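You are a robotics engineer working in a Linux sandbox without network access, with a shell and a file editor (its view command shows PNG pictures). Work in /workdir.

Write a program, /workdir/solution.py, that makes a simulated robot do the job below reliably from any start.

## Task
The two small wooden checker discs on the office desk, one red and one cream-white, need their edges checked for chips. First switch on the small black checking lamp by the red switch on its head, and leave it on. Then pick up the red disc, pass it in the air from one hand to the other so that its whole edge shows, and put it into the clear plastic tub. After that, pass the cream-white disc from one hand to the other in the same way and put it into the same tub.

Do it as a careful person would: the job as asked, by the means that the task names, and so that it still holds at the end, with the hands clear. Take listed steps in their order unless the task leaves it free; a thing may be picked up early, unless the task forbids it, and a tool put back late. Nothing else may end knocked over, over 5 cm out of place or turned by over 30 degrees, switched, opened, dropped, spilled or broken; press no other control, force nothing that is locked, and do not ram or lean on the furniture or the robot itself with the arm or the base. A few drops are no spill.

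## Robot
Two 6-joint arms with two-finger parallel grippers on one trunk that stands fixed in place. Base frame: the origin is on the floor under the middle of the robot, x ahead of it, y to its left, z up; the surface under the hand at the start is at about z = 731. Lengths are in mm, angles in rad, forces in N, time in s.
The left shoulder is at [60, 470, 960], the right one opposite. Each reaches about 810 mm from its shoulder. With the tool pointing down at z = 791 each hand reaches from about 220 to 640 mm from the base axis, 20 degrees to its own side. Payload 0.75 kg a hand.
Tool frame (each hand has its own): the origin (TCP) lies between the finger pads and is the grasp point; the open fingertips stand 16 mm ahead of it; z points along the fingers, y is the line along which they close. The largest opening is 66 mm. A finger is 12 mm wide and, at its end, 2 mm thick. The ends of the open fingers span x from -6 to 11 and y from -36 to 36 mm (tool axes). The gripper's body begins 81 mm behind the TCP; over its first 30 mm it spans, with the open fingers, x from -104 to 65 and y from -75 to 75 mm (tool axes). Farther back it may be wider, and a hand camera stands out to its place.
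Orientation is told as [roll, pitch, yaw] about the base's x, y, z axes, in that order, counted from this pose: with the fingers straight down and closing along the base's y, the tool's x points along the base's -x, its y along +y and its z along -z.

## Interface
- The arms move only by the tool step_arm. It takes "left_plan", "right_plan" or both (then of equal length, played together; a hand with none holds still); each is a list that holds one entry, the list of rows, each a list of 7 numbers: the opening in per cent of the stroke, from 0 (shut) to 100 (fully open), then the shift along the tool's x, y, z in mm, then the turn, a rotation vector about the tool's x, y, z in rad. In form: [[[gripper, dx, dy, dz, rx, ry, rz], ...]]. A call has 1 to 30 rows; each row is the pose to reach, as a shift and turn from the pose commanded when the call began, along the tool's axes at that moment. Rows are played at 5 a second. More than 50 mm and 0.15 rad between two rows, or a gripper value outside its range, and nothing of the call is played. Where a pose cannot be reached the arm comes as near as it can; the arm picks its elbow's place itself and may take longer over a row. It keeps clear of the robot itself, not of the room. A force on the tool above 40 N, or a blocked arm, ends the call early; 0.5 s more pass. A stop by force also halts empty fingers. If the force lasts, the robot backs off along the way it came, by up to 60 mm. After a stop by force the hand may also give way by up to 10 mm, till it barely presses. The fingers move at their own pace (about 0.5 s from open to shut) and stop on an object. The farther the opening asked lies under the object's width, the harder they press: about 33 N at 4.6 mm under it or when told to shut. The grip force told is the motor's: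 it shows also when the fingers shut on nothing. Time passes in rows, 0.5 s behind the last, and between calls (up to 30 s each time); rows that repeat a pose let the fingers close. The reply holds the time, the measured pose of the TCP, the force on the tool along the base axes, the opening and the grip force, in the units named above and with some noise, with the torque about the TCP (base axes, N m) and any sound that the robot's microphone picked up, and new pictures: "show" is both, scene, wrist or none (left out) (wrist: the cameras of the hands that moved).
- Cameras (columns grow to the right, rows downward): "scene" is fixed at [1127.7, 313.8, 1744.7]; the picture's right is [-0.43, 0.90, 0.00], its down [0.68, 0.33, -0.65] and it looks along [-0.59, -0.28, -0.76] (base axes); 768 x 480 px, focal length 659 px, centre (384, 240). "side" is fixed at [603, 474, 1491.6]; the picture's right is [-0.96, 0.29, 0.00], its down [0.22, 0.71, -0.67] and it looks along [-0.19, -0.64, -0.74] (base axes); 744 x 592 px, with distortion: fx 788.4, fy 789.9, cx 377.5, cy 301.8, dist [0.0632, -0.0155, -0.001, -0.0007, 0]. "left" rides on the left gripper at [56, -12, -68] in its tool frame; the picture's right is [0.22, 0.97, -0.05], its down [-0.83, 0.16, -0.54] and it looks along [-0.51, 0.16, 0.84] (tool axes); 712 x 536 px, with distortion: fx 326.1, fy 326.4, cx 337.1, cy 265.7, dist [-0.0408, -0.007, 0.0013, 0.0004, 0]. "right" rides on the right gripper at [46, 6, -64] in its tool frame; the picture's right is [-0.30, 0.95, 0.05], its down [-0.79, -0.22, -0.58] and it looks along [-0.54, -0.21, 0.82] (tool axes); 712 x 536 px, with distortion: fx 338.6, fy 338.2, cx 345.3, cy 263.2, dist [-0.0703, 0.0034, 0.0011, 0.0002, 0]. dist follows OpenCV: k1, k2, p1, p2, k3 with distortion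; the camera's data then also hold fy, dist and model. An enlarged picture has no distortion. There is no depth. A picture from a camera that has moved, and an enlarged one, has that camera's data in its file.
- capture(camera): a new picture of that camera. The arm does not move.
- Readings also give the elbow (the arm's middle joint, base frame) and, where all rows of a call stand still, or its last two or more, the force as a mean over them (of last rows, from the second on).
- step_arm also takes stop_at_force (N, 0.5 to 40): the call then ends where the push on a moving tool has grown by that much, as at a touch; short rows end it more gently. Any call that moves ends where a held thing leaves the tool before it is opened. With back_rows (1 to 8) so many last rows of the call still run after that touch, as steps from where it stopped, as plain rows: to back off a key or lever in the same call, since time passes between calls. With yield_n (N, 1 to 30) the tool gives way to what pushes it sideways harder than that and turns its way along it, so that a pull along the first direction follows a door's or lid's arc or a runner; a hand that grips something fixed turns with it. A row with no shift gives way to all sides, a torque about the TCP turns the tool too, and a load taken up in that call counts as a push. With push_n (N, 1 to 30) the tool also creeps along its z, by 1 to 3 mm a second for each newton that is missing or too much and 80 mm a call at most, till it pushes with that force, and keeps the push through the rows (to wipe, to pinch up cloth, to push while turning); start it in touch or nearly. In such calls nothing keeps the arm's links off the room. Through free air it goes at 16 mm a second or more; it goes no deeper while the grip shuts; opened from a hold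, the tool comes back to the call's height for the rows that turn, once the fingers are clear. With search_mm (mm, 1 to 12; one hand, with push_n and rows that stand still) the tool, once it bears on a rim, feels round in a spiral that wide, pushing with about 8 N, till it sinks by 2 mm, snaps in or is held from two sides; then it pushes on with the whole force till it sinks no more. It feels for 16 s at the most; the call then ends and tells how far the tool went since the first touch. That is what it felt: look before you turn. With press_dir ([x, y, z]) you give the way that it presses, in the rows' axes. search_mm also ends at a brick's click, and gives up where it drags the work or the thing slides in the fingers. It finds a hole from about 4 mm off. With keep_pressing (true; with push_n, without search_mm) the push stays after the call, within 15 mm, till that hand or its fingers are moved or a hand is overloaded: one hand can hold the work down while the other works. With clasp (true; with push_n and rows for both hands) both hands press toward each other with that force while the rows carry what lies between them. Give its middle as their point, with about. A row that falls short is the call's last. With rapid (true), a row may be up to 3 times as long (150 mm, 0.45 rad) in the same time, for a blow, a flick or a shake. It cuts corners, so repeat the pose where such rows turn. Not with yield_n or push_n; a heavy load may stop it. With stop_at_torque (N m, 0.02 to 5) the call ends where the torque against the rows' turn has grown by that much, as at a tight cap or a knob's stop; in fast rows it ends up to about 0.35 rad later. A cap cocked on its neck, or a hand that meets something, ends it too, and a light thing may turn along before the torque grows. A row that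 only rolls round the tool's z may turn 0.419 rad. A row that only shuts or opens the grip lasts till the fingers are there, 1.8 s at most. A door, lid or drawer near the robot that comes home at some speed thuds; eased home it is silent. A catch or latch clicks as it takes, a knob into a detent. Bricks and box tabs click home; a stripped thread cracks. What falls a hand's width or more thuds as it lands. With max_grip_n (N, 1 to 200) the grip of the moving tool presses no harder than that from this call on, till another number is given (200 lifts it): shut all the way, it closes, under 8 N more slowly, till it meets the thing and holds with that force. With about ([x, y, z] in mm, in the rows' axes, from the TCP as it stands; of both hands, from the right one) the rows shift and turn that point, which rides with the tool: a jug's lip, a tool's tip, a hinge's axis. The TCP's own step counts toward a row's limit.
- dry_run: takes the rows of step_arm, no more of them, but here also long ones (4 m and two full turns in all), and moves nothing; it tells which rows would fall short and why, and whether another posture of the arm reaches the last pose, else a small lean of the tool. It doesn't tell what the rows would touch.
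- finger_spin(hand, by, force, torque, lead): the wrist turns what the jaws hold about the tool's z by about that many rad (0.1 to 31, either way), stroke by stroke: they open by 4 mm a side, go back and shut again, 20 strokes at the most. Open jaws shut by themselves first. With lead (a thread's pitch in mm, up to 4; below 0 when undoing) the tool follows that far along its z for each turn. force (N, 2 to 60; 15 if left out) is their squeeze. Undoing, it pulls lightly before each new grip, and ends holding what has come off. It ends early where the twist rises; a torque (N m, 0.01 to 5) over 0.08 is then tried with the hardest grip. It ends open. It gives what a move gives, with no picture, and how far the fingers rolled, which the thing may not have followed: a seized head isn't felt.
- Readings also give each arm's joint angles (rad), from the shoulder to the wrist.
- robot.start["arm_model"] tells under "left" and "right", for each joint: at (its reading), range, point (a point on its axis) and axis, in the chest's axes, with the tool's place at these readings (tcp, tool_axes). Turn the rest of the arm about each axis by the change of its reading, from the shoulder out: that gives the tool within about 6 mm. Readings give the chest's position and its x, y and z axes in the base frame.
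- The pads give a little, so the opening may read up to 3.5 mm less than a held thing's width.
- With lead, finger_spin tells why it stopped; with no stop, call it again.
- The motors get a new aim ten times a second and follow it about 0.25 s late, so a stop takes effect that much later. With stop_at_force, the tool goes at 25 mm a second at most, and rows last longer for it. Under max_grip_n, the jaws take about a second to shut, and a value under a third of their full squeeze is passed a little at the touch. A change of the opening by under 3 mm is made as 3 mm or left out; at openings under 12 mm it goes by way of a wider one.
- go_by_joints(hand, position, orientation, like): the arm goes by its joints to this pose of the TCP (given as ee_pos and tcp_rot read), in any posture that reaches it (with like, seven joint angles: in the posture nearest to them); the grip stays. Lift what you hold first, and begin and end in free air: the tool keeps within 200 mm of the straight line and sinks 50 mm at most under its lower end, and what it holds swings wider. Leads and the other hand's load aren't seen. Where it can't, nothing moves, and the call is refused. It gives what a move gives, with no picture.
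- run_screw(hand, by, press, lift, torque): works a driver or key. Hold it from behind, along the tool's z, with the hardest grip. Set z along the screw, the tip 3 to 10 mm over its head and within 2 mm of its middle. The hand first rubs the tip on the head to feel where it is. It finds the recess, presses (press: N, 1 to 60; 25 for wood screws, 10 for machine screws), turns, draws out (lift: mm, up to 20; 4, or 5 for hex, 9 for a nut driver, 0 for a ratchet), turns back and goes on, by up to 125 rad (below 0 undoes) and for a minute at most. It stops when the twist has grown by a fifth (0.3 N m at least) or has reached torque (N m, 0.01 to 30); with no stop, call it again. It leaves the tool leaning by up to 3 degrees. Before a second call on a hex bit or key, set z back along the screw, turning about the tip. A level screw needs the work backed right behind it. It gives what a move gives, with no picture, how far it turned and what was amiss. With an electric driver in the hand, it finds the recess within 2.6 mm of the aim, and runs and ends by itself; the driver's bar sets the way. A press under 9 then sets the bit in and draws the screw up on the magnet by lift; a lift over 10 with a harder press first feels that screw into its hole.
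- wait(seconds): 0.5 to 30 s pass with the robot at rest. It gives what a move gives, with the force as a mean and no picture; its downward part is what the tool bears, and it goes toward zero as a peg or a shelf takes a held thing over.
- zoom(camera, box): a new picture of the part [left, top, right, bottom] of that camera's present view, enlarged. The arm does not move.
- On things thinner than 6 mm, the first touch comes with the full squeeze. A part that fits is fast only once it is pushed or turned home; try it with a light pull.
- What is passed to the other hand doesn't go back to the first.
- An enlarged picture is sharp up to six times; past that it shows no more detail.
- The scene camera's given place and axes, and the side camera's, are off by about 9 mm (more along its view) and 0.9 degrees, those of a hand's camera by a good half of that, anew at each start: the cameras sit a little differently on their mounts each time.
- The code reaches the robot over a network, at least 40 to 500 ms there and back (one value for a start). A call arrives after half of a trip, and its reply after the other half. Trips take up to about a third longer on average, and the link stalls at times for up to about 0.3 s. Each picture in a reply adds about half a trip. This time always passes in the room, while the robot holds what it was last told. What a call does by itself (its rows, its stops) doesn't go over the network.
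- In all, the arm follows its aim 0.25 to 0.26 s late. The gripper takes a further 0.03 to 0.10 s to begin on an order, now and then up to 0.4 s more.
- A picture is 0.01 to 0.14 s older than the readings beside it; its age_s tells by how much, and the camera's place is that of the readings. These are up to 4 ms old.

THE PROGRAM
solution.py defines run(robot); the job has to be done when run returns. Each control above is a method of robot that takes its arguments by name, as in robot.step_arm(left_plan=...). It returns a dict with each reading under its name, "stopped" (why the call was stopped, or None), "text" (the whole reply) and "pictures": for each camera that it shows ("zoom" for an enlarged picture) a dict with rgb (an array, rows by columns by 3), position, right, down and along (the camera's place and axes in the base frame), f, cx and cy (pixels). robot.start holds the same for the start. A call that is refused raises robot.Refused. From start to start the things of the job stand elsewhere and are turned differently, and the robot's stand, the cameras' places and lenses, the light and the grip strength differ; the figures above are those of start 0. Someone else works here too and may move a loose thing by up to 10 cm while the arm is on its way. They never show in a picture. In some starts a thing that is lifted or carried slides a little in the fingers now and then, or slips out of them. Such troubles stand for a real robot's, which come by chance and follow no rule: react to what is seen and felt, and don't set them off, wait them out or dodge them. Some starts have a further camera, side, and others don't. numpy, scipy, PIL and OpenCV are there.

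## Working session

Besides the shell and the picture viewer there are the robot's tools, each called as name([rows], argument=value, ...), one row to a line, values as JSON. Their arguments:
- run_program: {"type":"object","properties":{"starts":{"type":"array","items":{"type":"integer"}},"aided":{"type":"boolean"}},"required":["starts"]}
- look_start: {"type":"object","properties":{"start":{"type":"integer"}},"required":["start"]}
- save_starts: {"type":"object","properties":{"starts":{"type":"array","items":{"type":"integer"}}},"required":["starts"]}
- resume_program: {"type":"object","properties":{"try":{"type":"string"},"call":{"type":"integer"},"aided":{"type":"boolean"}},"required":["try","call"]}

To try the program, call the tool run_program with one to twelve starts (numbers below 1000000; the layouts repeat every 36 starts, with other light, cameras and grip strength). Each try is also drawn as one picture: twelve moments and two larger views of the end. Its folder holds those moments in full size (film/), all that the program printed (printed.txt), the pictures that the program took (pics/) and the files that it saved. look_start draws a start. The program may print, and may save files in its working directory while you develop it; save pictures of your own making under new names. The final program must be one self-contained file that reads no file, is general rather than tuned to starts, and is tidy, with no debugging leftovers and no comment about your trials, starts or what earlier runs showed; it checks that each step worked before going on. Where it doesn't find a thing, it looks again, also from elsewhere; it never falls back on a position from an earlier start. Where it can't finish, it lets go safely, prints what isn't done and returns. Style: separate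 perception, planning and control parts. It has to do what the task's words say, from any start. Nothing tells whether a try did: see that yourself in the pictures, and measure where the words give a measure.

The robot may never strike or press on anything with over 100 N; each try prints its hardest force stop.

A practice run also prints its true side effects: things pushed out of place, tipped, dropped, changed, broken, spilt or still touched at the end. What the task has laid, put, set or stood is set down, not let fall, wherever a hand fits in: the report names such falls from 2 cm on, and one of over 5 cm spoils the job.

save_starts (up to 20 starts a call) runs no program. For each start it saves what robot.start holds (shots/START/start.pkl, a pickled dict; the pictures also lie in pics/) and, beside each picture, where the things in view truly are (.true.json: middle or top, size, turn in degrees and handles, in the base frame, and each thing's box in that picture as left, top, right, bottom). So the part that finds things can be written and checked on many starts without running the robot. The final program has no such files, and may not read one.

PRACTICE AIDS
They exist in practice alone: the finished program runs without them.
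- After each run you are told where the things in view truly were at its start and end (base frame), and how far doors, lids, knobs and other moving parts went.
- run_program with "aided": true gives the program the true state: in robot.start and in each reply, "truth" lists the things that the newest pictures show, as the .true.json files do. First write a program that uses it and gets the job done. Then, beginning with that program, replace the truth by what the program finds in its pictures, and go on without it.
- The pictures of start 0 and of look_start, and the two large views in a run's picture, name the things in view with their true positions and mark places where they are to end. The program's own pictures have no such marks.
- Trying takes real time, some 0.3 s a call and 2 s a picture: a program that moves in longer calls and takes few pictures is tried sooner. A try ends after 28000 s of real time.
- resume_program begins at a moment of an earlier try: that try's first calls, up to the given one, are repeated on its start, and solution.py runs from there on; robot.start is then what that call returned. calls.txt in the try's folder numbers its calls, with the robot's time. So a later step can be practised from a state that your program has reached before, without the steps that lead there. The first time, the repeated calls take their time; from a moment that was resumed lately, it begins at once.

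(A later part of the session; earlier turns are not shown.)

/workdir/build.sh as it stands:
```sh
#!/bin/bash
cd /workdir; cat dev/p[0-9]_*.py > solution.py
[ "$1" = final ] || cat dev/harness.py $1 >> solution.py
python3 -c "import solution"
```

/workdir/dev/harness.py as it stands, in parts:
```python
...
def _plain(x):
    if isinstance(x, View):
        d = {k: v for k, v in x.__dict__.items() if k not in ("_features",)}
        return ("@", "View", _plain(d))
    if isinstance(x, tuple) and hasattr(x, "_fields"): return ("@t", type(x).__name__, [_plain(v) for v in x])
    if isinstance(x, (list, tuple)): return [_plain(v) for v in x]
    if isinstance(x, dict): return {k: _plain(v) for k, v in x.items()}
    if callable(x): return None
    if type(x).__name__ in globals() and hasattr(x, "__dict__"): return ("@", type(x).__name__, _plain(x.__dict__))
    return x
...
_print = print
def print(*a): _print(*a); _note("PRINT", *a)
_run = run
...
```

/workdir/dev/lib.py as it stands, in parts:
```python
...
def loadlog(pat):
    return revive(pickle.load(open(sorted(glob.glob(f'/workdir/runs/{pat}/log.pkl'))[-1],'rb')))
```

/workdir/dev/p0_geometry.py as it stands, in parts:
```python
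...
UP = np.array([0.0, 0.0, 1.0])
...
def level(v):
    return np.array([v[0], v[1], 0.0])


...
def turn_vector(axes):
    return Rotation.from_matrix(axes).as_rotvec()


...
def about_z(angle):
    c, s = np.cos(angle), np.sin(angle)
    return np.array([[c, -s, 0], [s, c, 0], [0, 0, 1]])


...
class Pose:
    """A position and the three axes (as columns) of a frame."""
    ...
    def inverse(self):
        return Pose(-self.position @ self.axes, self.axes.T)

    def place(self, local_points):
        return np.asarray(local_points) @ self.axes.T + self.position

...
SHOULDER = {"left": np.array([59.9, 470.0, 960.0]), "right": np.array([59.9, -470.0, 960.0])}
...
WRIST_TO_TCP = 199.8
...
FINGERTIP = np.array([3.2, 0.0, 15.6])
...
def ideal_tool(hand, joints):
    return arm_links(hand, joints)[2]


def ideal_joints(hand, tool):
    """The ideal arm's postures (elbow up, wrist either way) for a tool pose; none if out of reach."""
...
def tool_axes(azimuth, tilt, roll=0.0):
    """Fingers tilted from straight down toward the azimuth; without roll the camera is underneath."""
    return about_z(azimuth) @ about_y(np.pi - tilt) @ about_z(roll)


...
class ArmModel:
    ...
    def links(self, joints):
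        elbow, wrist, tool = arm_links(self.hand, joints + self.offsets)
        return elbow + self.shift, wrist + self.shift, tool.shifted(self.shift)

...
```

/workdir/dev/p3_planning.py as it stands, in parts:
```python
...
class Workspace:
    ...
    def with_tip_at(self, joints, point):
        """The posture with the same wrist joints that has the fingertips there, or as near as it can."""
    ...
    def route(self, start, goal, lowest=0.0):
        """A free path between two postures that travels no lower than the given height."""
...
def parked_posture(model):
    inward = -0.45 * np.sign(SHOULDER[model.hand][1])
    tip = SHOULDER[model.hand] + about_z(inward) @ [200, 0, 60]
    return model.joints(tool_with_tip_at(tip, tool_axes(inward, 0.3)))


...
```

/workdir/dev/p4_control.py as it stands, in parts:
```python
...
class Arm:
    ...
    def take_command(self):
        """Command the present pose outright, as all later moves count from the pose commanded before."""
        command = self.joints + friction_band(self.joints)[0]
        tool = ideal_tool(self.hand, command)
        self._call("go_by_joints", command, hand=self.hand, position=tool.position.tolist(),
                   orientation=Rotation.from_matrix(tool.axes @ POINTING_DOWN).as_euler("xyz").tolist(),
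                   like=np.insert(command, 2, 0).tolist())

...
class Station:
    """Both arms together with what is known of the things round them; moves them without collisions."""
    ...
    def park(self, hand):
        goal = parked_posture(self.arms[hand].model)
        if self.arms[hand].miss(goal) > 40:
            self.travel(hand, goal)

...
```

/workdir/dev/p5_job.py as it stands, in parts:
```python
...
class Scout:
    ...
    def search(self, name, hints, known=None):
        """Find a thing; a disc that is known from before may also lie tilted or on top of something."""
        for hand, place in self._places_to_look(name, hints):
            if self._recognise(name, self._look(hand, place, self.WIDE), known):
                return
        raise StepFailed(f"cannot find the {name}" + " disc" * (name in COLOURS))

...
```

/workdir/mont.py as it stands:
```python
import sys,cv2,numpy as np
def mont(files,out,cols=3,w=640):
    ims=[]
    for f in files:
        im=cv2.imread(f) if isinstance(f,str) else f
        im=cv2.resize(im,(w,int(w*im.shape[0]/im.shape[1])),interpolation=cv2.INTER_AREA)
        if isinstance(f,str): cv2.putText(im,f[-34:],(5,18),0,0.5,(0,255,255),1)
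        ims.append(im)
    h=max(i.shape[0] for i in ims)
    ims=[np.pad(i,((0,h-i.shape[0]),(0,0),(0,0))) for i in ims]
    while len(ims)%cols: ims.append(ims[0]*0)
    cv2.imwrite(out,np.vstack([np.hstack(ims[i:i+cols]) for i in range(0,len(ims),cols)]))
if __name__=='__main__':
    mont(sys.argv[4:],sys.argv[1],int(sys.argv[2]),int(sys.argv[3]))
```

run_program(starts=[8,21,14,33,6,9], aided=true)

```text
start 8: the program ran to its end; ended at 252 s after 122 calls; force stops 2, the hardest at 58 N; side effects: checker is still touched; picture: runs/013_start8/film.png
truly, at the start (base frame, mm): bill lamp switch middle [497.0, 371.0, 874.0], turned to -25.0 degrees (shut -25.0, open 25.0); checker middle [375.0, -14.0, 733.0], turned -144.0 degrees; clear deli tub middle [377.0, 535.0, 762.0], turned -21.0 degrees; checker middle [481.0, 293.0, 733.0], turned -21.0 degrees; desk phone nine key middle [518.0, 650.0, 772.0], slid to -0.0 (shut 0.0, open 2.0); desk phone zero key middle [502.0, 673.0, 766.0], slid to -0.0 (shut 0.0, open 2.0)
truly, at the end (base frame, mm): bill lamp switch middle [497.0, 371.0, 886.0], turned to 25.0 degrees (shut -25.0, open 25.0); checker middle [448.0, 67.0, 809.0], turned -111.0 degrees; clear deli tub middle [377.0, 535.0, 762.0], turned -21.0 degrees; checker middle [481.0, 293.0, 733.0], turned -21.0 degrees; top office desk drawer middle [530.0, 55.0, 597.0], slid to 0.0 (shut 0.0, open 525.0); middle office desk drawer middle [530.0, 55.0, 429.0], slid to 0.0 (shut 0.0, open 525.0); star nozzle middle [845.0, 151.0, 821.0], turned -40.0 degrees; tap washer middle [863.0, 40.0, 814.0], turned -166.0 degrees; red sealing ring middle [847.0, 154.0, 741.0], turned 174.0 degrees; spare knob middle [843.0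, 41.0, 971.0], turned -116.0 degrees; rubber foot middle [860.0, -57.0, 894.0], turned -61.0 degrees; black sealing ring middle [860.0, -56.0, 741.0], turned -15.0 degrees; third third spares cabinet drawer middle [883.0, 40.0, 830.0], slid to 0.0 (shut 0.0, open 125.0); bottom third spares cabinet drawer middle [883.0, 40.0, 757.0], slid to 0.0 (shut 0.0, open 125.0); second third spares cabinet drawer middle [883.0, 40.0, 903.0], slid to 0.0 (shut 0.0, open 125.0); third second spares cabinet drawer middle [887.0, 137.0, 830.0], slid to 0.0 (shut 0.0, open 125.0)
truly, parts that move: bill lamp switch turns from -25 (shut) to 25 (open) degrees: -25 at the start, -25 to 25 on the way, 25 at the end; desk phone nine key slides from 0 (shut) to 2 (open) mm: -0 at the start, -0 to -0 on the way, -0 at the end; desk phone zero key slides from 0 (shut) to 2 (open) mm: -0 at the start, -0 to -0 on the way, -0 at the end; top office desk drawer slides from 0 (shut) to 525 (open) mm: 0 at the start, 0 to 0 on the way, 0 at the end; top right spares cabinet drawer slides from 0 (shut) to 125 (open) mm: 0 at the start, 0 to 0 on the way, 0 at the end; second right spares cabinet drawer slides from 0 (shut) to 125 (open) mm: 0 at the start, 0 to 0 on the way, 0 at the end; top third spares cabinet drawer slides from 0 (shut) to 125 (open) mm: 0 at the start, 0 to 0 on the way, 0 at the end; second third spares cabinet drawer slides from 0 (shut) to 125 (open) mm: 0 at the start, 0 to 0 on the way, 0 at the end
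While switching on the lamp: stopped in row 10 (left hand): the force on the tool passed its limit at 55 N (the readings are from after the stop); the commanded pose is now the measured one
While switching on the lamp: stopped in row 11 (left hand): the force on the tool passed its limit at 58 N (the readings are from after the stop); the commanded pose is now the measured one
While passing the red disc over and into the tub: the left arm refused a move: row 1 steps farther than a row can; nothing moved
While passing the red disc over and into the tub: no free way for the left hand
While passing the red disc over and into the tub: no free way for the left hand
While passing the red disc over and into the tub: no free way for the left hand
While passing the red disc over and into the tub: no free way for the left hand
While passing the red disc over and into the tub: no free way for the left hand
While getting the left hand clear: no free way for the left hand
While getting the left hand clear: no free way for the left hand
While getting the left hand clear: no free way for the left hand
While getting the left hand clear: no free way for the left hand
While getting the left hand clear: no free way for the left hand
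While getting the left hand clear: no free way for the left hand
While getting the right hand clear: no free way for the left hand
While getting the right hand clear: no free way for the left hand
While getting the right hand clear: no free way for the left hand
While getting the right hand clear: no free way for the left hand
While getting the right hand clear: no free way for the left hand
While getting the right hand clear: no free way for the left hand
Not done: passing the red disc over and into the tub; passing the white disc over and into the tub; getting the left hand clear; getting the right hand clear
calls 121 clock 251.9

start 21: the program ran to its end; ended at 112 s after 67 calls; force stops 0; side effects: none; picture: runs/013_start21/film.png
truly, at the start (base frame, mm): bill lamp switch middle [452.0, 381.0, 878.0], turned to -25.0 degrees (shut -25.0, open 25.0); checker middle [344.0, 36.0, 737.0], turned -159.0 degrees; clear deli tub middle [297.0, 588.0, 767.0], turned 95.0 degrees; checker middle [522.0, 280.0, 737.0], turned 70.0 degrees; desk phone nine key middle [453.0, 656.0, 776.0], slid to -0.0 (shut 0.0, open 2.0); desk phone zero key middle [434.0, 677.0, 770.0], slid to -0.0 (shut 0.0, open 2.0); desk phone middle [479.0, 710.0, 775.0], turned -93.0 degrees; handset middle [476.0, 773.0, 798.0], turned -93.0 degrees
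truly, at the end (base frame, mm): bill lamp switch middle [452.0, 381.0, 878.0], turned to -25.0 degrees (shut -25.0, open 25.0); checker middle [344.0, 36.0, 737.0], turned -159.0 degrees; clear deli tub middle [297.0, 588.0, 767.0], turned 95.0 degrees; checker middle [522.0, 280.0, 737.0], turned 70.0 degrees
truly, parts that move: bill lamp switch turns from -25 (shut) to 25 (open) degrees: -25 at the start, -25 to -25 on the way, -25 at the end; desk phone nine key slides from 0 (shut) to 2 (open) mm: -0 at the start, -0 to -0 on the way, -0 at the end; desk phone zero key slides from 0 (shut) to 2 (open) mm: -0 at the start, -0 to -0 on the way, -0 at the end; top office desk drawer slides from 0 (shut) to 525 (open) mm: 0 at the start, 0 to 0 on the way, 0 at the end; top right spares cabinet drawer slides from 0 (shut) to 125 (open) mm: 0 at the start, 0 to 0 on the way, 0 at the end; second right spares cabinet drawer slides from 0 (shut) to 125 (open) mm: 0 at the start, 0 to 0 on the way, 0 at the end; top third spares cabinet drawer slides from 0 (shut) to 125 (open) mm: 0 at the start, 0 to 0 on the way, 0 at the end; second third spares cabinet drawer slides from 0 (shut) to 125 (open) mm: 0 at the start, 0 to 0 on the way, 0 at the end
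While switching on the lamp: the left arm refused a move: row 1 steps farther than a row can; nothing moved
While switching on the lamp: the left arm refused a move: row 1 steps farther than a row can; nothing moved
While switching on the lamp: the left arm refused a move: row 1 steps farther than a row can; nothing moved
While switching on the lamp: the left arm refused a move: row 1 steps farther than a row can; nothing moved
While switching on the lamp: the left arm refused a move: row 1 steps farther than a row can; nothing moved
While switching on the lamp: the left arm refused a move: row 1 steps farther than a row can; nothing moved
While getting the left hand clear: the left arm refused a move: row 1 steps farther than a row can; nothing moved
While getting the left hand clear: the left arm refused a move: row 1 steps farther than a row can; nothing moved
While getting the left hand clear: the left arm refused a move: row 1 steps farther than a row can; nothing moved
While getting the left hand clear: the left arm refused a move: row 1 steps farther than a row can; nothing moved
While getting the left hand clear: the left arm refused a move: row 1 steps farther than a row can; nothing moved
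While getting the left hand clear: the left arm refused a move: row 1 steps farther than a row can; nothing moved
Not done: switching on the lamp; passing the red disc over and into the tub; passing the white disc over and into the tub; getting the left hand clear
calls 55 clock 112.3

start 14: the program ran to its end; ended at 145 s after 88 calls; force stops 0; side effects: none; picture: runs/013_start14/film.png
truly, at the start (base frame, mm): bill lamp switch middle [489.0, 413.0, 873.0], turned to -25.0 degrees (shut -25.0, open 25.0); checker middle [512.0, 107.0, 732.0], turned 151.0 degrees; clear deli tub middle [339.0, 777.0, 761.0], turned 175.0 degrees; checker middle [407.0, 234.0, 732.0], turned 78.0 degrees; desk phone nine key middle [512.0, 697.0, 771.0], slid to -0.0 (shut 0.0, open 2.0); desk phone zero key middle [497.0, 721.0, 765.0], slid to -0.0 (shut 0.0, open 2.0)
truly, at the end (base frame, mm): bill lamp switch middle [489.0, 413.0, 885.0], turned to 25.0 degrees (shut -25.0, open 25.0); checker middle [512.0, 107.0, 732.0], turned 151.0 degrees; clear deli tub middle [339.0, 777.0, 761.0], turned 175.0 degrees; checker middle [407.0, 234.0, 732.0], turned 78.0 degrees
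truly, parts that move: bill lamp switch turns from -25 (shut) to 25 (open) degrees: -25 at the start, -25 to 25 on the way, 25 at the end; desk phone nine key slides from 0 (shut) to 2 (open) mm: -0 at the start, -0 to -0 on the way, -0 at the end; desk phone zero key slides from 0 (shut) to 2 (open) mm: -0 at the start, -0 to -0 on the way, -0 at the end; top office desk drawer slides from 0 (shut) to 525 (open) mm: 0 at the start, 0 to 0 on the way, 0 at the end; top right spares cabinet drawer slides from 0 (shut) to 125 (open) mm: 0 at the start, 0 to 0 on the way, 0 at the end; second right spares cabinet drawer slides from 0 (shut) to 125 (open) mm: 0 at the start, 0 to 0 on the way, 0 at the end; top second spares cabinet drawer slides from 0 (shut) to 125 (open) mm: 0 at the start, 0 to 0 on the way, 0 at the end; top left spares cabinet drawer slides from 0 (shut) to 125 (open) mm: 0 at the start, 0 to 0 on the way, 0 at the end
While passing the red disc over and into the tub: the left arm refused a move: row 1 steps farther than a row can; nothing moved
While passing the red disc over and into the tub: the left arm refused a move: row 1 steps farther than a row can; nothing moved
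While passing the red disc over and into the tub: the left arm refused a move: row 1 steps farther than a row can; nothing moved
While passing the red disc over and into the tub: the left arm refused a move: row 1 steps farther than a row can; nothing moved
While passing the red disc over and into the tub: the left arm refused a move: row 1 steps farther than a row can; nothing moved
While passing the red disc over and into the tub: the left arm refused a move: row 1 steps farther than a row can; nothing moved
While getting the left hand clear: the left arm refused a move: row 1 steps farther than a row can; nothing moved
While getting the left hand clear: the left arm refused a move: row 1 steps farther than a row can; nothing moved
While getting the left hand clear: the left arm refused a move: row 1 steps farther than a row can; nothing moved
While getting the left hand clear: the left arm refused a move: row 1 steps farther than a row can; nothing moved
While getting the left hand clear: the left arm refused a move: row 1 steps farther than a row can; nothing moved
While getting the left hand clear: the left arm refused a move: row 1 steps farther than a row can; nothing moved
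Not done: passing the red disc over and into the tub; passing the white disc over and into the tub; getting the left hand clear
calls 76 clock 145.0

start 33: the program crashed; ended at 297 s after 118 calls; force stops 0; side effects: none; picture: runs/013_start33/film.png
truly, at the start (base frame, mm): bill lamp switch middle [599.0, -85.0, 875.0], turned to -25.0 degrees (shut -25.0, open 25.0); checker middle [319.0, -143.0, 733.0], turned -161.0 degrees; clear deli tub middle [742.0, 239.0, 762.0], turned 171.0 degrees; checker middle [537.0, -180.0, 733.0], turned -161.0 degrees; third right spares cabinet drawer middle [546.0, -658.0, 831.0], slid to 0.0 (shut 0.0, open 125.0); top third spares cabinet drawer middle [620.0, -594.0, 977.0], slid to 0.0 (shut 0.0, open 125.0); second third spares cabinet drawer middle [620.0, -594.0, 904.0], slid to 0.0 (shut 0.0, open 125.0); bottom right spares cabinet drawer middle [546.0, -658.0, 758.0], slid to 0.0 (shut 0.0, open 125.0); third third spares cabinet drawer middle [620.0, -594.0, 831.0], slid to 0.0 (shut 0.0, open 125.0); tap washer middle [606.0, -579.0, 815.0], turned 147.0 degrees; top second spares cabinet drawer middle [693.0, -531.0, 977.0], slid to 0.0 (shut 0.0, open 125.0)
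truly, at the end (base frame, mm): bill lamp switch middle [599.0, -85.0, 887.0], turned to 25.0 degrees (shut -25.0, open 25.0); checker middle [747.0, 260.0, 737.0], turned -106.0 degrees; clear deli tub middle [742.0, 239.0, 762.0], turned 171.0 degrees; checker middle [731.0, 218.0, 737.0], turned 35.0 degrees; top right spares cabinet drawer middle [546.0, -658.0, 977.0], slid to 0.0 (shut 0.0, open 125.0); rubber foot middle [533.0, -643.0, 894.0], turned -108.0 degrees; spare knob middle [615.0, -551.0, 971.0], turned -148.0 degrees; second right spares cabinet drawer middle [546.0, -658.0, 904.0], slid to 0.0 (shut 0.0, open 125.0); top third spares cabinet drawer middle [620.0, -594.0, 977.0], slid to 0.0 (shut 0.0, open 125.0); spare knob middle [621.0, -597.0, 971.0], turned -106.0 degrees
truly, parts that move: bill lamp switch turns from -25 (shut) to 25 (open) degrees: -25 at the start, -25 to 25 on the way, 25 at the end; third right spares cabinet drawer slides from 0 (shut) to 125 (open) mm: 0 at the start, 0 to 0 on the way, 0 at the end; top third spares cabinet drawer slides from 0 (shut) to 125 (open) mm: 0 at the start, 0 to 0 on the way, 0 at the end; second third spares cabinet drawer slides from 0 (shut) to 125 (open) mm: 0 at the start, 0 to 0 on the way, 0 at the end; bottom right spares cabinet drawer slides from 0 (shut) to 125 (open) mm: 0 at the start, 0 to 0 on the way, 0 at the end; third third spares cabinet drawer slides from 0 (shut) to 125 (open) mm: 0 at the start, 0 to 0 on the way, 0 at the end; top second spares cabinet drawer slides from 0 (shut) to 125 (open) mm: 0 at the start, 0 to 0 on the way, 0 at the end; top office desk drawer slides from 0 (shut) to 525 (open) mm: 0 at the start, 0 to 0 on the way, 0 at the end
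The lamp is on and both discs are in the tub.
Traceback (most recent call last):
  File "solution.py", line 2061, in run
    open("notes.txt", "w").write("\n".join(_NOTES) + "\n"); _pickle.dump(_LOG, open("log.pkl", "wb"))
                                                            ~~~~~~~~~~~~^^^^^^^^^^^^^^^^^^^^^^^^^^^^^
TypeError: cannot pickle 'dict_values' object

start 6: the program crashed; ended at 288 s after 114 calls; force stops 0; side effects: none; picture: runs/013_start6/film.png
truly, at the start (base frame, mm): bill lamp switch middle [603.0, -3.0, 872.0], turned to -25.0 degrees (shut -25.0, open 25.0); checker middle [484.0, -258.0, 731.0], turned 23.0 degrees; clear deli tub middle [680.0, 302.0, 759.0], turned 80.0 degrees; checker middle [369.0, -133.0, 731.0], turned 108.0 degrees; top office desk drawer middle [438.0, -275.0, 595.0], slid to 0.0 (shut 0.0, open 525.0); spare knob middle [691.0, -461.0, 969.0], turned -166.0 degrees
truly, at the end (base frame, mm): bill lamp switch middle [603.0, -3.0, 884.0], turned to 25.0 degrees (shut -25.0, open 25.0); checker middle [677.0, 312.0, 734.0], turned 159.0 degrees; clear deli tub middle [684.0, 302.0, 759.0], turned 80.0 degrees; checker middle [701.0, 317.0, 741.0], turned -173.0 degrees
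truly, parts that move: bill lamp switch turns from -25 (shut) to 25 (open) degrees: -25 at the start, -25 to 25 on the way, 25 at the end; top office desk drawer slides from 0 (shut) to 525 (open) mm: 0 at the start, 0 to 0 on the way, 0 at the end; top third spares cabinet drawer slides from 0 (shut) to 125 (open) mm: 0 at the start, 0 to 0 on the way, 0 at the end; top second spares cabinet drawer slides from 0 (shut) to 125 (open) mm: 0 at the start, 0 to 0 on the way, 0 at the end; second third spares cabinet drawer slides from 0 (shut) to 125 (open) mm: 0 at the start, 0 to 0 on the way, 0 at the end; second second spares cabinet drawer slides from 0 (shut) to 125 (open) mm: 0 at the start, 0 to 0 on the way, 0 at the end; top right spares cabinet drawer slides from 0 (shut) to 125 (open) mm: 0 at the start, 0 to 0 on the way, 0 at the end; top left spares cabinet drawer slides from 0 (shut) to 125 (open) mm: 0 at the start, 0 to 0 on the way, 0 at the end
The lamp is on and both discs are in the tub.
Traceback (most recent call last):
  File "solution.py", line 2061, in run
    open("notes.txt", "w").write("\n".join(_NOTES) + "\n"); _pickle.dump(_LOG, open("log.pkl", "wb"))
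                                                            ~~~~~~~~~~~~^^^^^^^^^^^^^^^^^^^^^^^^^^^^^
TypeError: cannot pickle 'dict_values' object

start 9: the program crashed; ended at 346 s after 122 calls; force stops 0; side effects: none; picture: runs/013_start9/film.png
truly, at the start (base frame, mm): bill lamp switch middle [594.0, -33.0, 875.0], turned to -25.0 degrees (shut -25.0, open 25.0); checker middle [413.0, -276.0, 734.0], turned -75.0 degrees; clear deli tub middle [671.0, 269.0, 763.0], turned 101.0 degrees; checker middle [446.0, -104.0, 734.0], turned 97.0 degrees
truly, at the end (base frame, mm): bill lamp switch middle [594.0, -33.0, 887.0], turned to 25.0 degrees (shut -25.0, open 25.0); checker middle [673.0, 280.0, 738.0], turned -102.0 degrees; clear deli tub middle [671.0, 269.0, 763.0], turned 101.0 degrees; checker middle [697.0, 276.0, 749.0], turned 93.0 degrees; spare knob middle [641.0, -531.0, 972.0], turned -178.0 degrees; rubber foot middle [603.0, -595.0, 895.0], turned -100.0 degrees; top right spares cabinet drawer middle [618.0, -608.0, 977.0], slid to 0.0 (shut 0.0, open 125.0)
truly, parts that move: bill lamp switch turns from -25 (shut) to 25 (open) degrees: -25 at the start, -25 to 25 on the way, 25 at the end; top office desk drawer slides from 0 (shut) to 525 (open) mm: 0 at the start, 0 to 0 on the way, 0 at the end; top second spares cabinet drawer slides from 0 (shut) to 125 (open) mm: 0 at the start, 0 to 0 on the way, 0 at the end; top third spares cabinet drawer slides from 0 (shut) to 125 (open) mm: 0 at the start, 0 to 0 on the way, 0 at the end; second second spares cabinet drawer slides from 0 (shut) to 125 (open) mm: 0 at the start, 0 to 0 on the way, 0 at the end; second third spares cabinet drawer slides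 from 0 (shut) to 125 (open) mm: 0 at the start, 0 to 0 on the way, 0 at the end; top left spares cabinet drawer slides from 0 (shut) to 125 (open) mm: 0 at the start, 0 to 0 on the way, 0 at the end; second left spares cabinet drawer slides from 0 (shut) to 125 (open) mm: 0 at the start, 0 to 0 on the way, 0 at the end
The lamp is on and both discs are in the tub.
Traceback (most recent call last):
  File "solution.py", line 2061, in run
    open("notes.txt", "w").write("\n".join(_NOTES) + "\n"); _pickle.dump(_LOG, open("log.pkl", "wb"))
                                                            ~~~~~~~~~~~~^^^^^^^^^^^^^^^^^^^^^^^^^^^^^
TypeError: cannot pickle 'dict_values' object
```

```bash
cd /workdir && sed -i 's/    if isinstance(x, (list, tuple)): return \[_plain(v) for v in x\]/    if isinstance(x, (list, tuple, type({}.values()))): return [_plain(v) for v in x]/; s/^def print(\*a): _print(\*a); /def print(*a): _ST["np"] = _ST.get("np", 0) + 1; (_ST["np"] < 4 or not str(a[0]).startswith("While")) and _print(" ".join(map(str, a))[:170]); /' dev/harness.py; for s in 8 21 14; do echo == $s; grep -E 'plan_flip|follow|!!|PRINT|settle|pry' runs/013_start$s/notes.txt | sed 's/  */ /g' | sed -n '/plan_flip/,/refused/p' | cut -c1-150 | head -14; done
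```

```text
== 8
 28 65.3 #45 plan_flip left az-18 tilt88 yz0.00 q[ 10 38 141 -11 -86 0] (0.2s)
 30 74.0 follow left miss 16.3 d[ 2.3 1.3 16. ] dq[-16. -50.4 6.2 -17.8 -1.1 -4.1] tip[380.7 403.8 157.5] F[-5 4 11]
 32 77.8 follow left miss 18.1 d[ 2.6 0.4 17.7] dq[ -1.3 -48.5 7.8 0.9 0.8 -3.2] tip[447.6 381.2 141.8] F[-3 3 12]
 35 83.8 !! stopped in row 10 (left hand): the force on the tool passed its limit at 55 N (the readings are from after the stop); the commanded pose i
 36 84.7 PRINT While switching on the lamp: stopped in row 10 (left hand): the force on the tool passed its limit at 55 N (the readings are from after
 37 87.4 follow left miss 0.9 d[ 0.6 -0.2 -0.6] dq[ 4.9 3.4 -2.4 7.5 -1.5 -1.2] tip[417.6 390.1 140.7] F[ 5 -3 -17]
 39 91.3 #47 plan_flip left az-6 tilt88 yz0.00 q[ 21 38 140 12 -86 -1] (0.2s)
 40 93.5 follow left miss 19.7 d[ 0.8 -1.3 19.3] dq[ 6.7 -64.8 12.4 6.9 -0.1 -1.3] tip[375.2 377. 159.6] F[ 1 2 12]
 42 96.8 follow left miss 19.9 d[-0. -0.8 19.6] dq[ 1.2 -53.6 17.2 -0.9 -6.7 3.5] tip[444.1 370.8 142.4] F[-4 0 12]
 45 102.8 !! stopped in row 11 (left hand): the force on the tool passed its limit at 58 N (the readings are from after the stop); the commanded pose 
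 46 103.8 PRINT While switching on the lamp: stopped in row 11 (left hand): the force on the tool passed its limit at 58 N (the readings are from afte
 47 106.5 follow left miss 1.7 d[ 0.9 -1.2 -0.6] dq[-1.7 4. -4.1 -6.4 -0.9 0.6] tip[415.3 372.2 145.8] F[ 4 -4 -17]
 49 110.4 #49 plan_flip left az-9 tilt88 yz0.00 q[ 18 38 141 6 -86 0] (0.2s)
 50 112.4 follow left miss 13.2 d[ 3.3 -1.5 12.5] dq[ -3.8 -43.7 -0.1 -6.9 7.9 -1.1] tip[379.6 382.9 152.5] F[-1 1 10]
== 21
 28 62.3 #45 plan_flip left az-42 tilt88 yz0.00 q[-11 37 143 -55 -89 -2] (0.2s)
 30 67.5 follow left miss 292.9 d[-133.1 11.8 257.1] dq[ 576.1 -1977.8 -387.9 1252.2 2531.7 278. ] tip[223.5 469.8 396.7] F[2 0 7]
 31 68.4 PRINT While switching on the lamp: the left arm refused a move: row 1 steps farther than a row can; nothing moved
 33 71.9 #46 plan_flip left az-42 tilt88 yz0.00 q[-11 37 143 -55 -89 -2] (0.2s)
 33 71.9 PRINT While switching on the lamp: the left arm refused a move: row 1 steps farther than a row can; nothing moved
 35 75.8 #47 plan_flip left az-42 tilt88 yz0.00 q[-11 37 143 -55 -89 -2] (0.2s)
 35 75.8 PRINT While switching on the lamp: the left arm refused a move: row 1 steps farther than a row can; nothing moved
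 37 79.8 #48 plan_flip left az-42 tilt88 yz0.00 q[-11 37 143 -55 -89 -2] (0.2s)
 37 79.8 PRINT While switching on the lamp: the left arm refused a move: row 1 steps farther than a row can; nothing moved
 39 83.6 #49 plan_flip left az-42 tilt88 yz0.00 q[-11 37 143 -55 -89 -2] (0.2s)
 39 83.6 PRINT While switching on the lamp: the left arm refused a move: row 1 steps farther than a row can; nothing moved
 41 87.6 #50 plan_flip left az-42 tilt88 yz0.00 q[-11 37 143 -55 -89 -2] (0.2s)
 41 87.6 PRINT While switching on the lamp: the left arm refused a move: row 1 steps farther than a row can; nothing moved
== 14
 28 59.8 #45 plan_flip left az-31 tilt88 yz0.00 q[-10 38 140 -42 -86 3] (0.2s)
 29 66.2 follow left miss 4.4 d[ 0.3 -0.5 4. ] dq[ 3.3 -10.8 3.5 2.2 -6.7 -9.2] tip[379.7 467.1 144.8] F[-6 -2 5]
 31 69.1 follow left miss 4.4 d[ 0.9 -0.2 4.1] dq[ -0.3 -13.8 -0.1 -4.5 3.4 -1.2] tip[440.4 431.6 127.4] F[-6 -3 10]
 34 74.7 follow left miss 3.2 d[ 0.1 -0. 2.9] dq[ -2.7 -12.4 1.7 -8.1 8.6 -6.9] tip[490.2 407. 125.7] F[-8 0 5]
 38 78.5 settle left miss 4.2 d[0.4 0.2 4. ] dq[-1.7 -7.6 0.6 -3.4 -4.8 -3.8] tip[490.6 407.2 126.9] F[-6 -2 10]
 39 79.7 pry -21.9 [489.8 406.9] [ 4. 2.4 -13.3 5. -17.2 0.8] [-4 1 4] {}
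 40 81.0 pry -14.4 [489.4 406.8] [ 3.1 -2.1 -13.8 2.8 -13.4 1.8] [-4 2 -2] {}
 41 82.2 pry -5.3 [489.1 406.9] [ 1.9 -3.5 -13.2 1.5 -9.2 5. ] [-5 0 1] {'heard': 'click'}
 42 84.5 follow left miss 7.3 d[ 1.3 -0.1 6.8] dq[ -0.9 -21. 1.2 -5.3 7. -4.8] tip[491.5 406.9 129.7] F[ -4 0 -11]
 43 87.3 follow left miss 6.0 d[1.7 0.9 5.3] dq[ 0.9 -16.2 0.8 3.6 0.8 -5.7] tip[444.7 436. 130.1] F[8 0 6]
 45 91.3 follow left miss 5.6 d[1.9 2.1 4.5] dq[ -1.5 -14.3 -2.2 2.5 -2.4 -2.1] tip[384.7 472.9 146.8] F[ 0 -3 8]
 47 94.1 follow left miss 4.6 d[0.1 0.1 4.3] dq[ -2.1 -17.8 3.8 -5.1 6.8 -4.4] tip[443. 435.2 129.1] F[-7 -2 10]
 49 98.7 follow left miss 179.8 d[-11.9 59. 167.7] dq[ -87.9 -517.7 439.7 73.1 -342.6 -266.9] tip[485.9 173.3 206.7] F[-12 9 0]
 51 103.5 follow left miss 170.1 d[-78.3 100.9 111.2] dq[ -274.5 -619.6 409.4 -2951. -2487.9 2713.6] tip[369.9 338.3 389.1] F[-10 0 -10]
```

View /workdir/runs/013_start8/film.png

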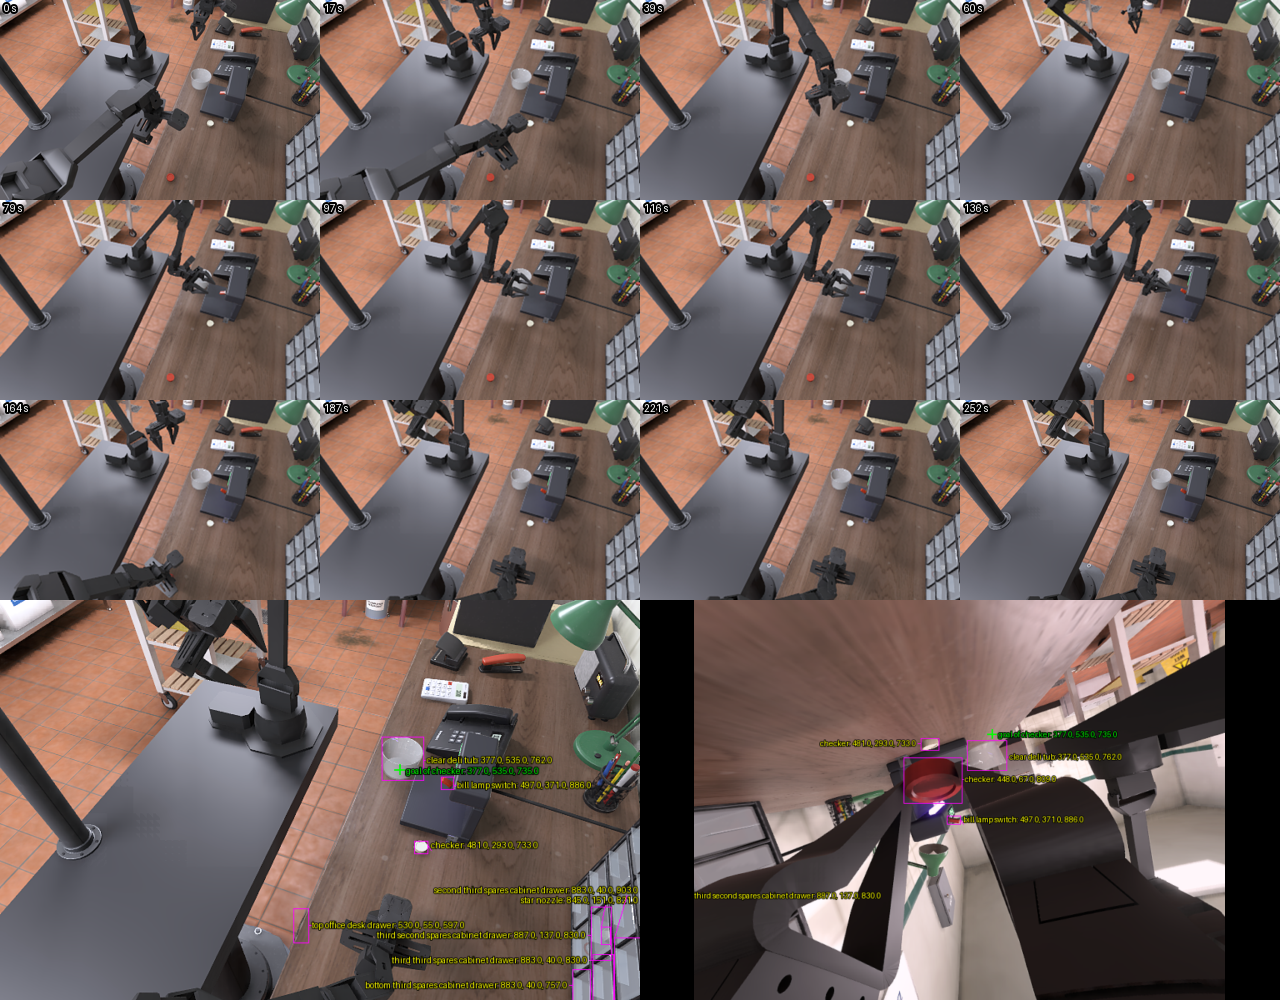

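```bash
cd /workdir && sed -n '30,32p' runs/013_start8/calls.txt | cut -c1-300; cat > dev/x2.py <<'E'
def _run(robot):
    st=Station(robot);a=st.arms['left'];a.take_command()
    def ok(gs,show=False):
        o=ideal_tool('left',a.commanded).inverse()
        rows=[np.r_[100,m.position,turn_vector(m.axes)].tolist() for m in (o@g for g in gs)]
        t=robot.r.dry_run(left_plan=[rows])['text']
        if show:_print(t[:330])
        import re
        m=re.search(r'short: rows? (\d+)',t);return int(m.group(1))-1 if m else None
    def tool(az,r,z,tilt,swing=0,roll=0):
        ax=tool_axes(az+swing,tilt,roll);w=level(SHOULDER['left'])+about_z(az)@[r,0,z];return Pose(w+ax[:,2]*WRIST_TO_TCP,ax)
    first=True
    for az,tilt,swing in((0,1.53,0),(0,1.53,-.8),(-.6,1.53,0),(0,1.0,0),(0,.3,0),(-.6,.3,0),(-1.,.5,0)):
        o=[]
        for z in (850,870,890,910,940,980,1020,1060,1100,1160,1230):
            rs=np.arange(330,30,-10);i=ok([tool(az,r,z,tilt,swing) for r in rs],first);first=False
            o.append('%d:%s'%(z,'-' if i is None else rs[i]))
        _print(az,tilt,swing,*o)
E
./build.sh dev/x2.py
```

```text
30 74.0 s step_arm
31 75.0 s step_arm
32 77.8 s step_arm
```

run_program(starts=[9], aided=true)

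```text
start 9: the program ran to its end; ended at 40 s after 78 calls; force stops 0; side effects: none; picture: runs/014_start9/film.png
truly, at the start (base frame, mm): bill lamp switch middle [594.0, -33.0, 875.0], turned to -25.0 degrees (shut -25.0, open 25.0); checker middle [413.0, -276.0, 734.0], turned -75.0 degrees; clear deli tub middle [671.0, 269.0, 763.0], turned 101.0 degrees; checker middle [446.0, -104.0, 734.0], turned 97.0 degrees
truly, at the end (base frame, mm): bill lamp switch middle [594.0, -33.0, 875.0], turned to -25.0 degrees (shut -25.0, open 25.0); checker middle [413.0, -276.0, 734.0], turned -75.0 degrees; clear deli tub middle [671.0, 269.0, 763.0], turned 101.0 degrees; checker middle [446.0, -104.0, 734.0], turned 97.0 degrees
truly, parts that move: bill lamp switch turns from -25 (shut) to 25 (open) degrees: -25 at the start, -25 to -25 on the way, -25 at the end
left hand would fall short: row 1, 2, 3, 4, 5, 6, 7, 8, 9, 10, 11, 12, 13, 14, 15, 16, 17, 18, 19, 20, 21, 22, 23, 24, 25, 26, 27, 28, 29, 30 (row 1: joint 6 at its end (1 is at the shoulder); short by 50.0 mm and 0.192 rad; no clear posture reaches the last pose from here)
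0 1.53 0 850:330 870:330 890:330 910:330 940:330 980:330 1020:330 1060:330 1100:330 1160:- 1230:330
0 1.53 -0.8 850:330 870:330 890:330 910:330 940:330 980:70 1020:40 1060:- 1100:- 1160:- 1230:-
-0.6 1.53 0 850:330 870:330 890:330 910:330 940:330 980:330 1020:330 1060:330 1100:330 1160:- 1230:330
0 1.0 0 850:330 870:330 890:330 910:270 940:220 980:110 1020:330 1060:330 1100:- 1160:- 1230:-
0 0.3 0 850:120 870:120 890:130 910:140 940:140 980:130 1020:120 1060:90 1100:50 1160:- 1230:-
-0.6 0.3 0 850:160 870:160 890:170 910:170 940:170 980:160 1020:130 1060:90 1100:50 1160:- 1230:-
-1.0 0.5 0 850:330 870:330 890:330 910:290 940:290 980:250 1020:180 1060:60 1100:- 1160:- 1230:-
calls 1 clock 1.0
```

```bash
cd /workdir && cat > dev/h6.py <<'E'
exec(open('dev/lib.py').read())
np.set_printoptions(precision=0)
for st in (21,14):
    L=loadlog(f'013_start{st}');e=[e for e in L if e[0]=='plan_flip'][0]
    sp=e[2][0][0];q=e[4].postures[0];m=sp.model
    far=sp.with_tip_at(q,m.tool(q).place(FINGERTIP-[0,0,70])+15*UP)
    v=[e for e in L if e[0]=='fit_tub'][0][2][0][-1]
    p=sp.route(v.joints,far,731+205) if st==21 else sp.route(q,parked_posture(m),731+205)
    for j in p[::3]+p[-1:]:
        w=m.links(j)[1];print(st,np.degrees(j),np.linalg.norm(level(w-SHOULDER['left'])).round(),w[2].round())
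E
python3 dev/h6.py; cat > dev/x2.py <<'E'
def _run(robot):
    import re
    st=Station(robot);a=st.arms['left'];a.take_command();b=st.arms['right'];b.take_command();st.park('right')
    why={}
    def ok(gs):
        o=ideal_tool('left',a.commanded).inverse()
        q=min(ideal_joints('left',gs[0]),key=lambda j:np.abs(j).sum())
        gs=[ideal_tool('left',j) for j in np.linspace(a.commanded,q,9)[1:-1]]+gs
        rows=[np.r_[100,m.position,turn_vector(m.axes)].tolist() for m in (o@g for g in gs)]
        t=robot.r.dry_run(left_plan=[rows])['text']
        m=re.search(r'short: rows? (\d+).*?\(row \d+: ([^;]*)',t)
        if not m:return None
        return int(m.group(1))-8,why.setdefault(m.group(2),'abcdefgh'[len(why)%8])
    def tool(az,r,z,tilt,swing=0,roll=0):
        ax=tool_axes(az+swing,tilt,roll);w=level(SHOULDER['left'])+about_z(az)@[r,0,z];return Pose(w+ax[:,2]*WRIST_TO_TCP,ax)
    for az,tilt,swing,roll in((0,1.53,0,0),(0,1.53,-.8,0),(-.6,1.53,0,0),(0,1.1,0,0),(0,.7,0,0),(0,.3,0,0),(0,0,0,0),(0,.3,0,1.57),(0,.3,0,2.8),(-.6,.3,0,0),(-1.,.5,0,0)):
        o=[]
        for z in (850,870,890,910,940,980,1020,1060,1100,1160):
            rs=np.arange(270,45,-10);i=ok([tool(az,r,z,tilt,swing,roll) for r in rs])
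            o.append('%d:%s'%(z,'-' if i is None else (str(rs[i[0]]) if i[0]>=0 else 'X')+i[1]))
        _print(az,tilt,swing,roll,*o)
    _print(why)
E
./build.sh dev/x2.py
```

```text
21 [ 14. -46. 135. -17.  87.  41.] 125.0 1216.0
21 [ 14. -55. 131. -17.  87.  41.] 80.0 1251.0
21 [ 14. -60. 126. -17.  87.  41.] 48.0 1281.0
21 [ 14. -61. 120. -17.  87.  41.] 24.0 1310.0
21 [ 20. -75. 133. -23.  66.  36.] 20.0 1251.0
21 [ 19. -85. 146. -29.  46.  30.] 30.0 1189.0
21 [ 13. -88. 156. -35.  25.  25.] 18.0 1141.0
21 [  3. -85. 163. -40.   5.  19.] 3.0 1109.0
21 [ -9. -77. 166. -46. -16.  14.] 23.0 1092.0
21 [-21. -68. 166. -52. -36.   8.] 45.0 1085.0
21 [-32. -55. 164. -58. -57.   3.] 76.0 1083.0
21 [-38. -39. 159. -64. -77.  -3.] 121.0 1078.0
21 [-39. -24. 156. -67. -91.  -6.] 161.0 1057.0
21 [-39. -18. 161. -67. -91.  -6.] 150.0 1025.0
21 [-39. -11. 164. -67. -91.  -6.] 142.0 996.0
21 [-39.  -1. 166. -67. -91.  -6.] 136.0 969.0
21 [-39.  10. 166. -67. -91.  -6.] 134.0 942.0
21 [-39.  22. 165. -67. -91.  -6.] 135.0 914.0
21 [-39.  30. 163. -67. -91.  -6.] 137.0 894.0
14 [-20.  38. 147. -52. -91.  -2.] 208.0 860.0
14 [-20.  30. 150. -52. -91.  -2.] 207.0 890.0
14 [-20.  22. 151. -52. -91.  -2.] 208.0 918.0
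14 [-17.   3. 159. -46. -71.  -2.] 169.0 970.0
14 [-10. -15. 164. -40. -51.  -1.] 137.0 1007.0
14 [ -1. -30. 166. -34. -32.  -1.] 111.0 1034.0
14 [  9. -44. 166. -28. -12.  -1.] 91.0 1058.0
14 [ 17. -54. 163. -22.   8.  -0.] 78.0 1086.0
14 [ 23. -58. 157. -15.  28.   0.] 74.0 1124.0
14 [ 26. -55. 147.  -9.  48.   1.] 87.0 1171.0
14 [ 26. -47. 136.  -3.  68.   1.] 123.0 1215.0
14 [ 26. -43. 132.  -1.  74.   1.] 139.0 1227.0
```

run_program(starts=[9], aided=true)

```text
start 9: the program ran to its end; ended at 62 s after 113 calls; force stops 0; side effects: none; picture: runs/015_start9/film.png
truly, at the start (base frame, mm): bill lamp switch middle [594.0, -33.0, 875.0], turned to -25.0 degrees (shut -25.0, open 25.0); checker middle [413.0, -276.0, 734.0], turned -75.0 degrees; clear deli tub middle [671.0, 269.0, 763.0], turned 101.0 degrees; checker middle [446.0, -104.0, 734.0], turned 97.0 degrees
truly, at the end (base frame, mm): bill lamp switch middle [594.0, -33.0, 875.0], turned to -25.0 degrees (shut -25.0, open 25.0); checker middle [413.0, -276.0, 734.0], turned -75.0 degrees; clear deli tub middle [671.0, 269.0, 763.0], turned 101.0 degrees; checker middle [446.0, -104.0, 734.0], turned 97.0 degrees; spare knob middle [641.0, -531.0, 972.0], turned -178.0 degrees; top right spares cabinet drawer middle [618.0, -608.0, 977.0], slid to 0.0 (shut 0.0, open 125.0)
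truly, parts that move: bill lamp switch turns from -25 (shut) to 25 (open) degrees: -25 at the start, -25 to -25 on the way, -25 at the end; top right spares cabinet drawer slides from 0 (shut) to 125 (open) mm: 0 at the start, 0 to 0 on the way, 0 at the end
0 1.53 0 0 850:150a 870:130a 890:120a 910:110b 940:80b 980:60c 1020:- 1060:- 1100:- 1160:-
0 1.53 -0.8 0 850:130b 870:130b 890:120b 910:110b 940:90b 980:90b 1020:70b 1060:- 1100:- 1160:-
-0.6 1.53 0 0 850:150a 870:130a 890:120a 910:110b 940:80b 980:60c 1020:- 1060:- 1100:- 1160:-
0 1.1 0 0 850:120b 870:120b 890:120b 910:110b 940:80b 980:60c 1020:- 1060:- 1100:- 1160:-
0 0.7 0 0 850:120b 870:120b 890:120b 910:110b 940:80b 980:70b 1020:70b 1060:- 1100:- 1160:-
0 0.3 0 0 850:120b 870:120b 890:130b 910:140b 940:140b 980:130b 1020:120b 1060:90b 1100:50b 1160:-
0 0 0 0 850:130b 870:130b 890:180b 910:180b 940:180b 980:170b 1020:150b 1060:120b 1100:110b 1160:60b
0 0.3 0 1.57 850:120b 870:120b 890:150b 910:150b 940:150b 980:140b 1020:130b 1060:110b 1100:70b 1160:-
0 0.3 0 2.8 850:160b 870:180b 890:190b 910:190b 940:190b 980:180b 1020:160b 1060:130b 1100:90b 1160:-
-0.6 0.3 0 0 850:160b 870:160b 890:170b 910:170b 940:170b 980:160b 1020:130b 1060:90b 1100:50b 1160:-
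-1.0 0.5 0 0 850:260b 870:270b 890:270b 910:270b 940:270b 980:250b 1020:180b 1060:60b 1100:- 1160:-
{'joint 5 at its end (1 is at the shoulder)': 'a', "the arm would meet the robot's body": 'b', 'joint 3 at its end (1 is at the shoulder)': 'c'}
calls 3 clock 5.5
```

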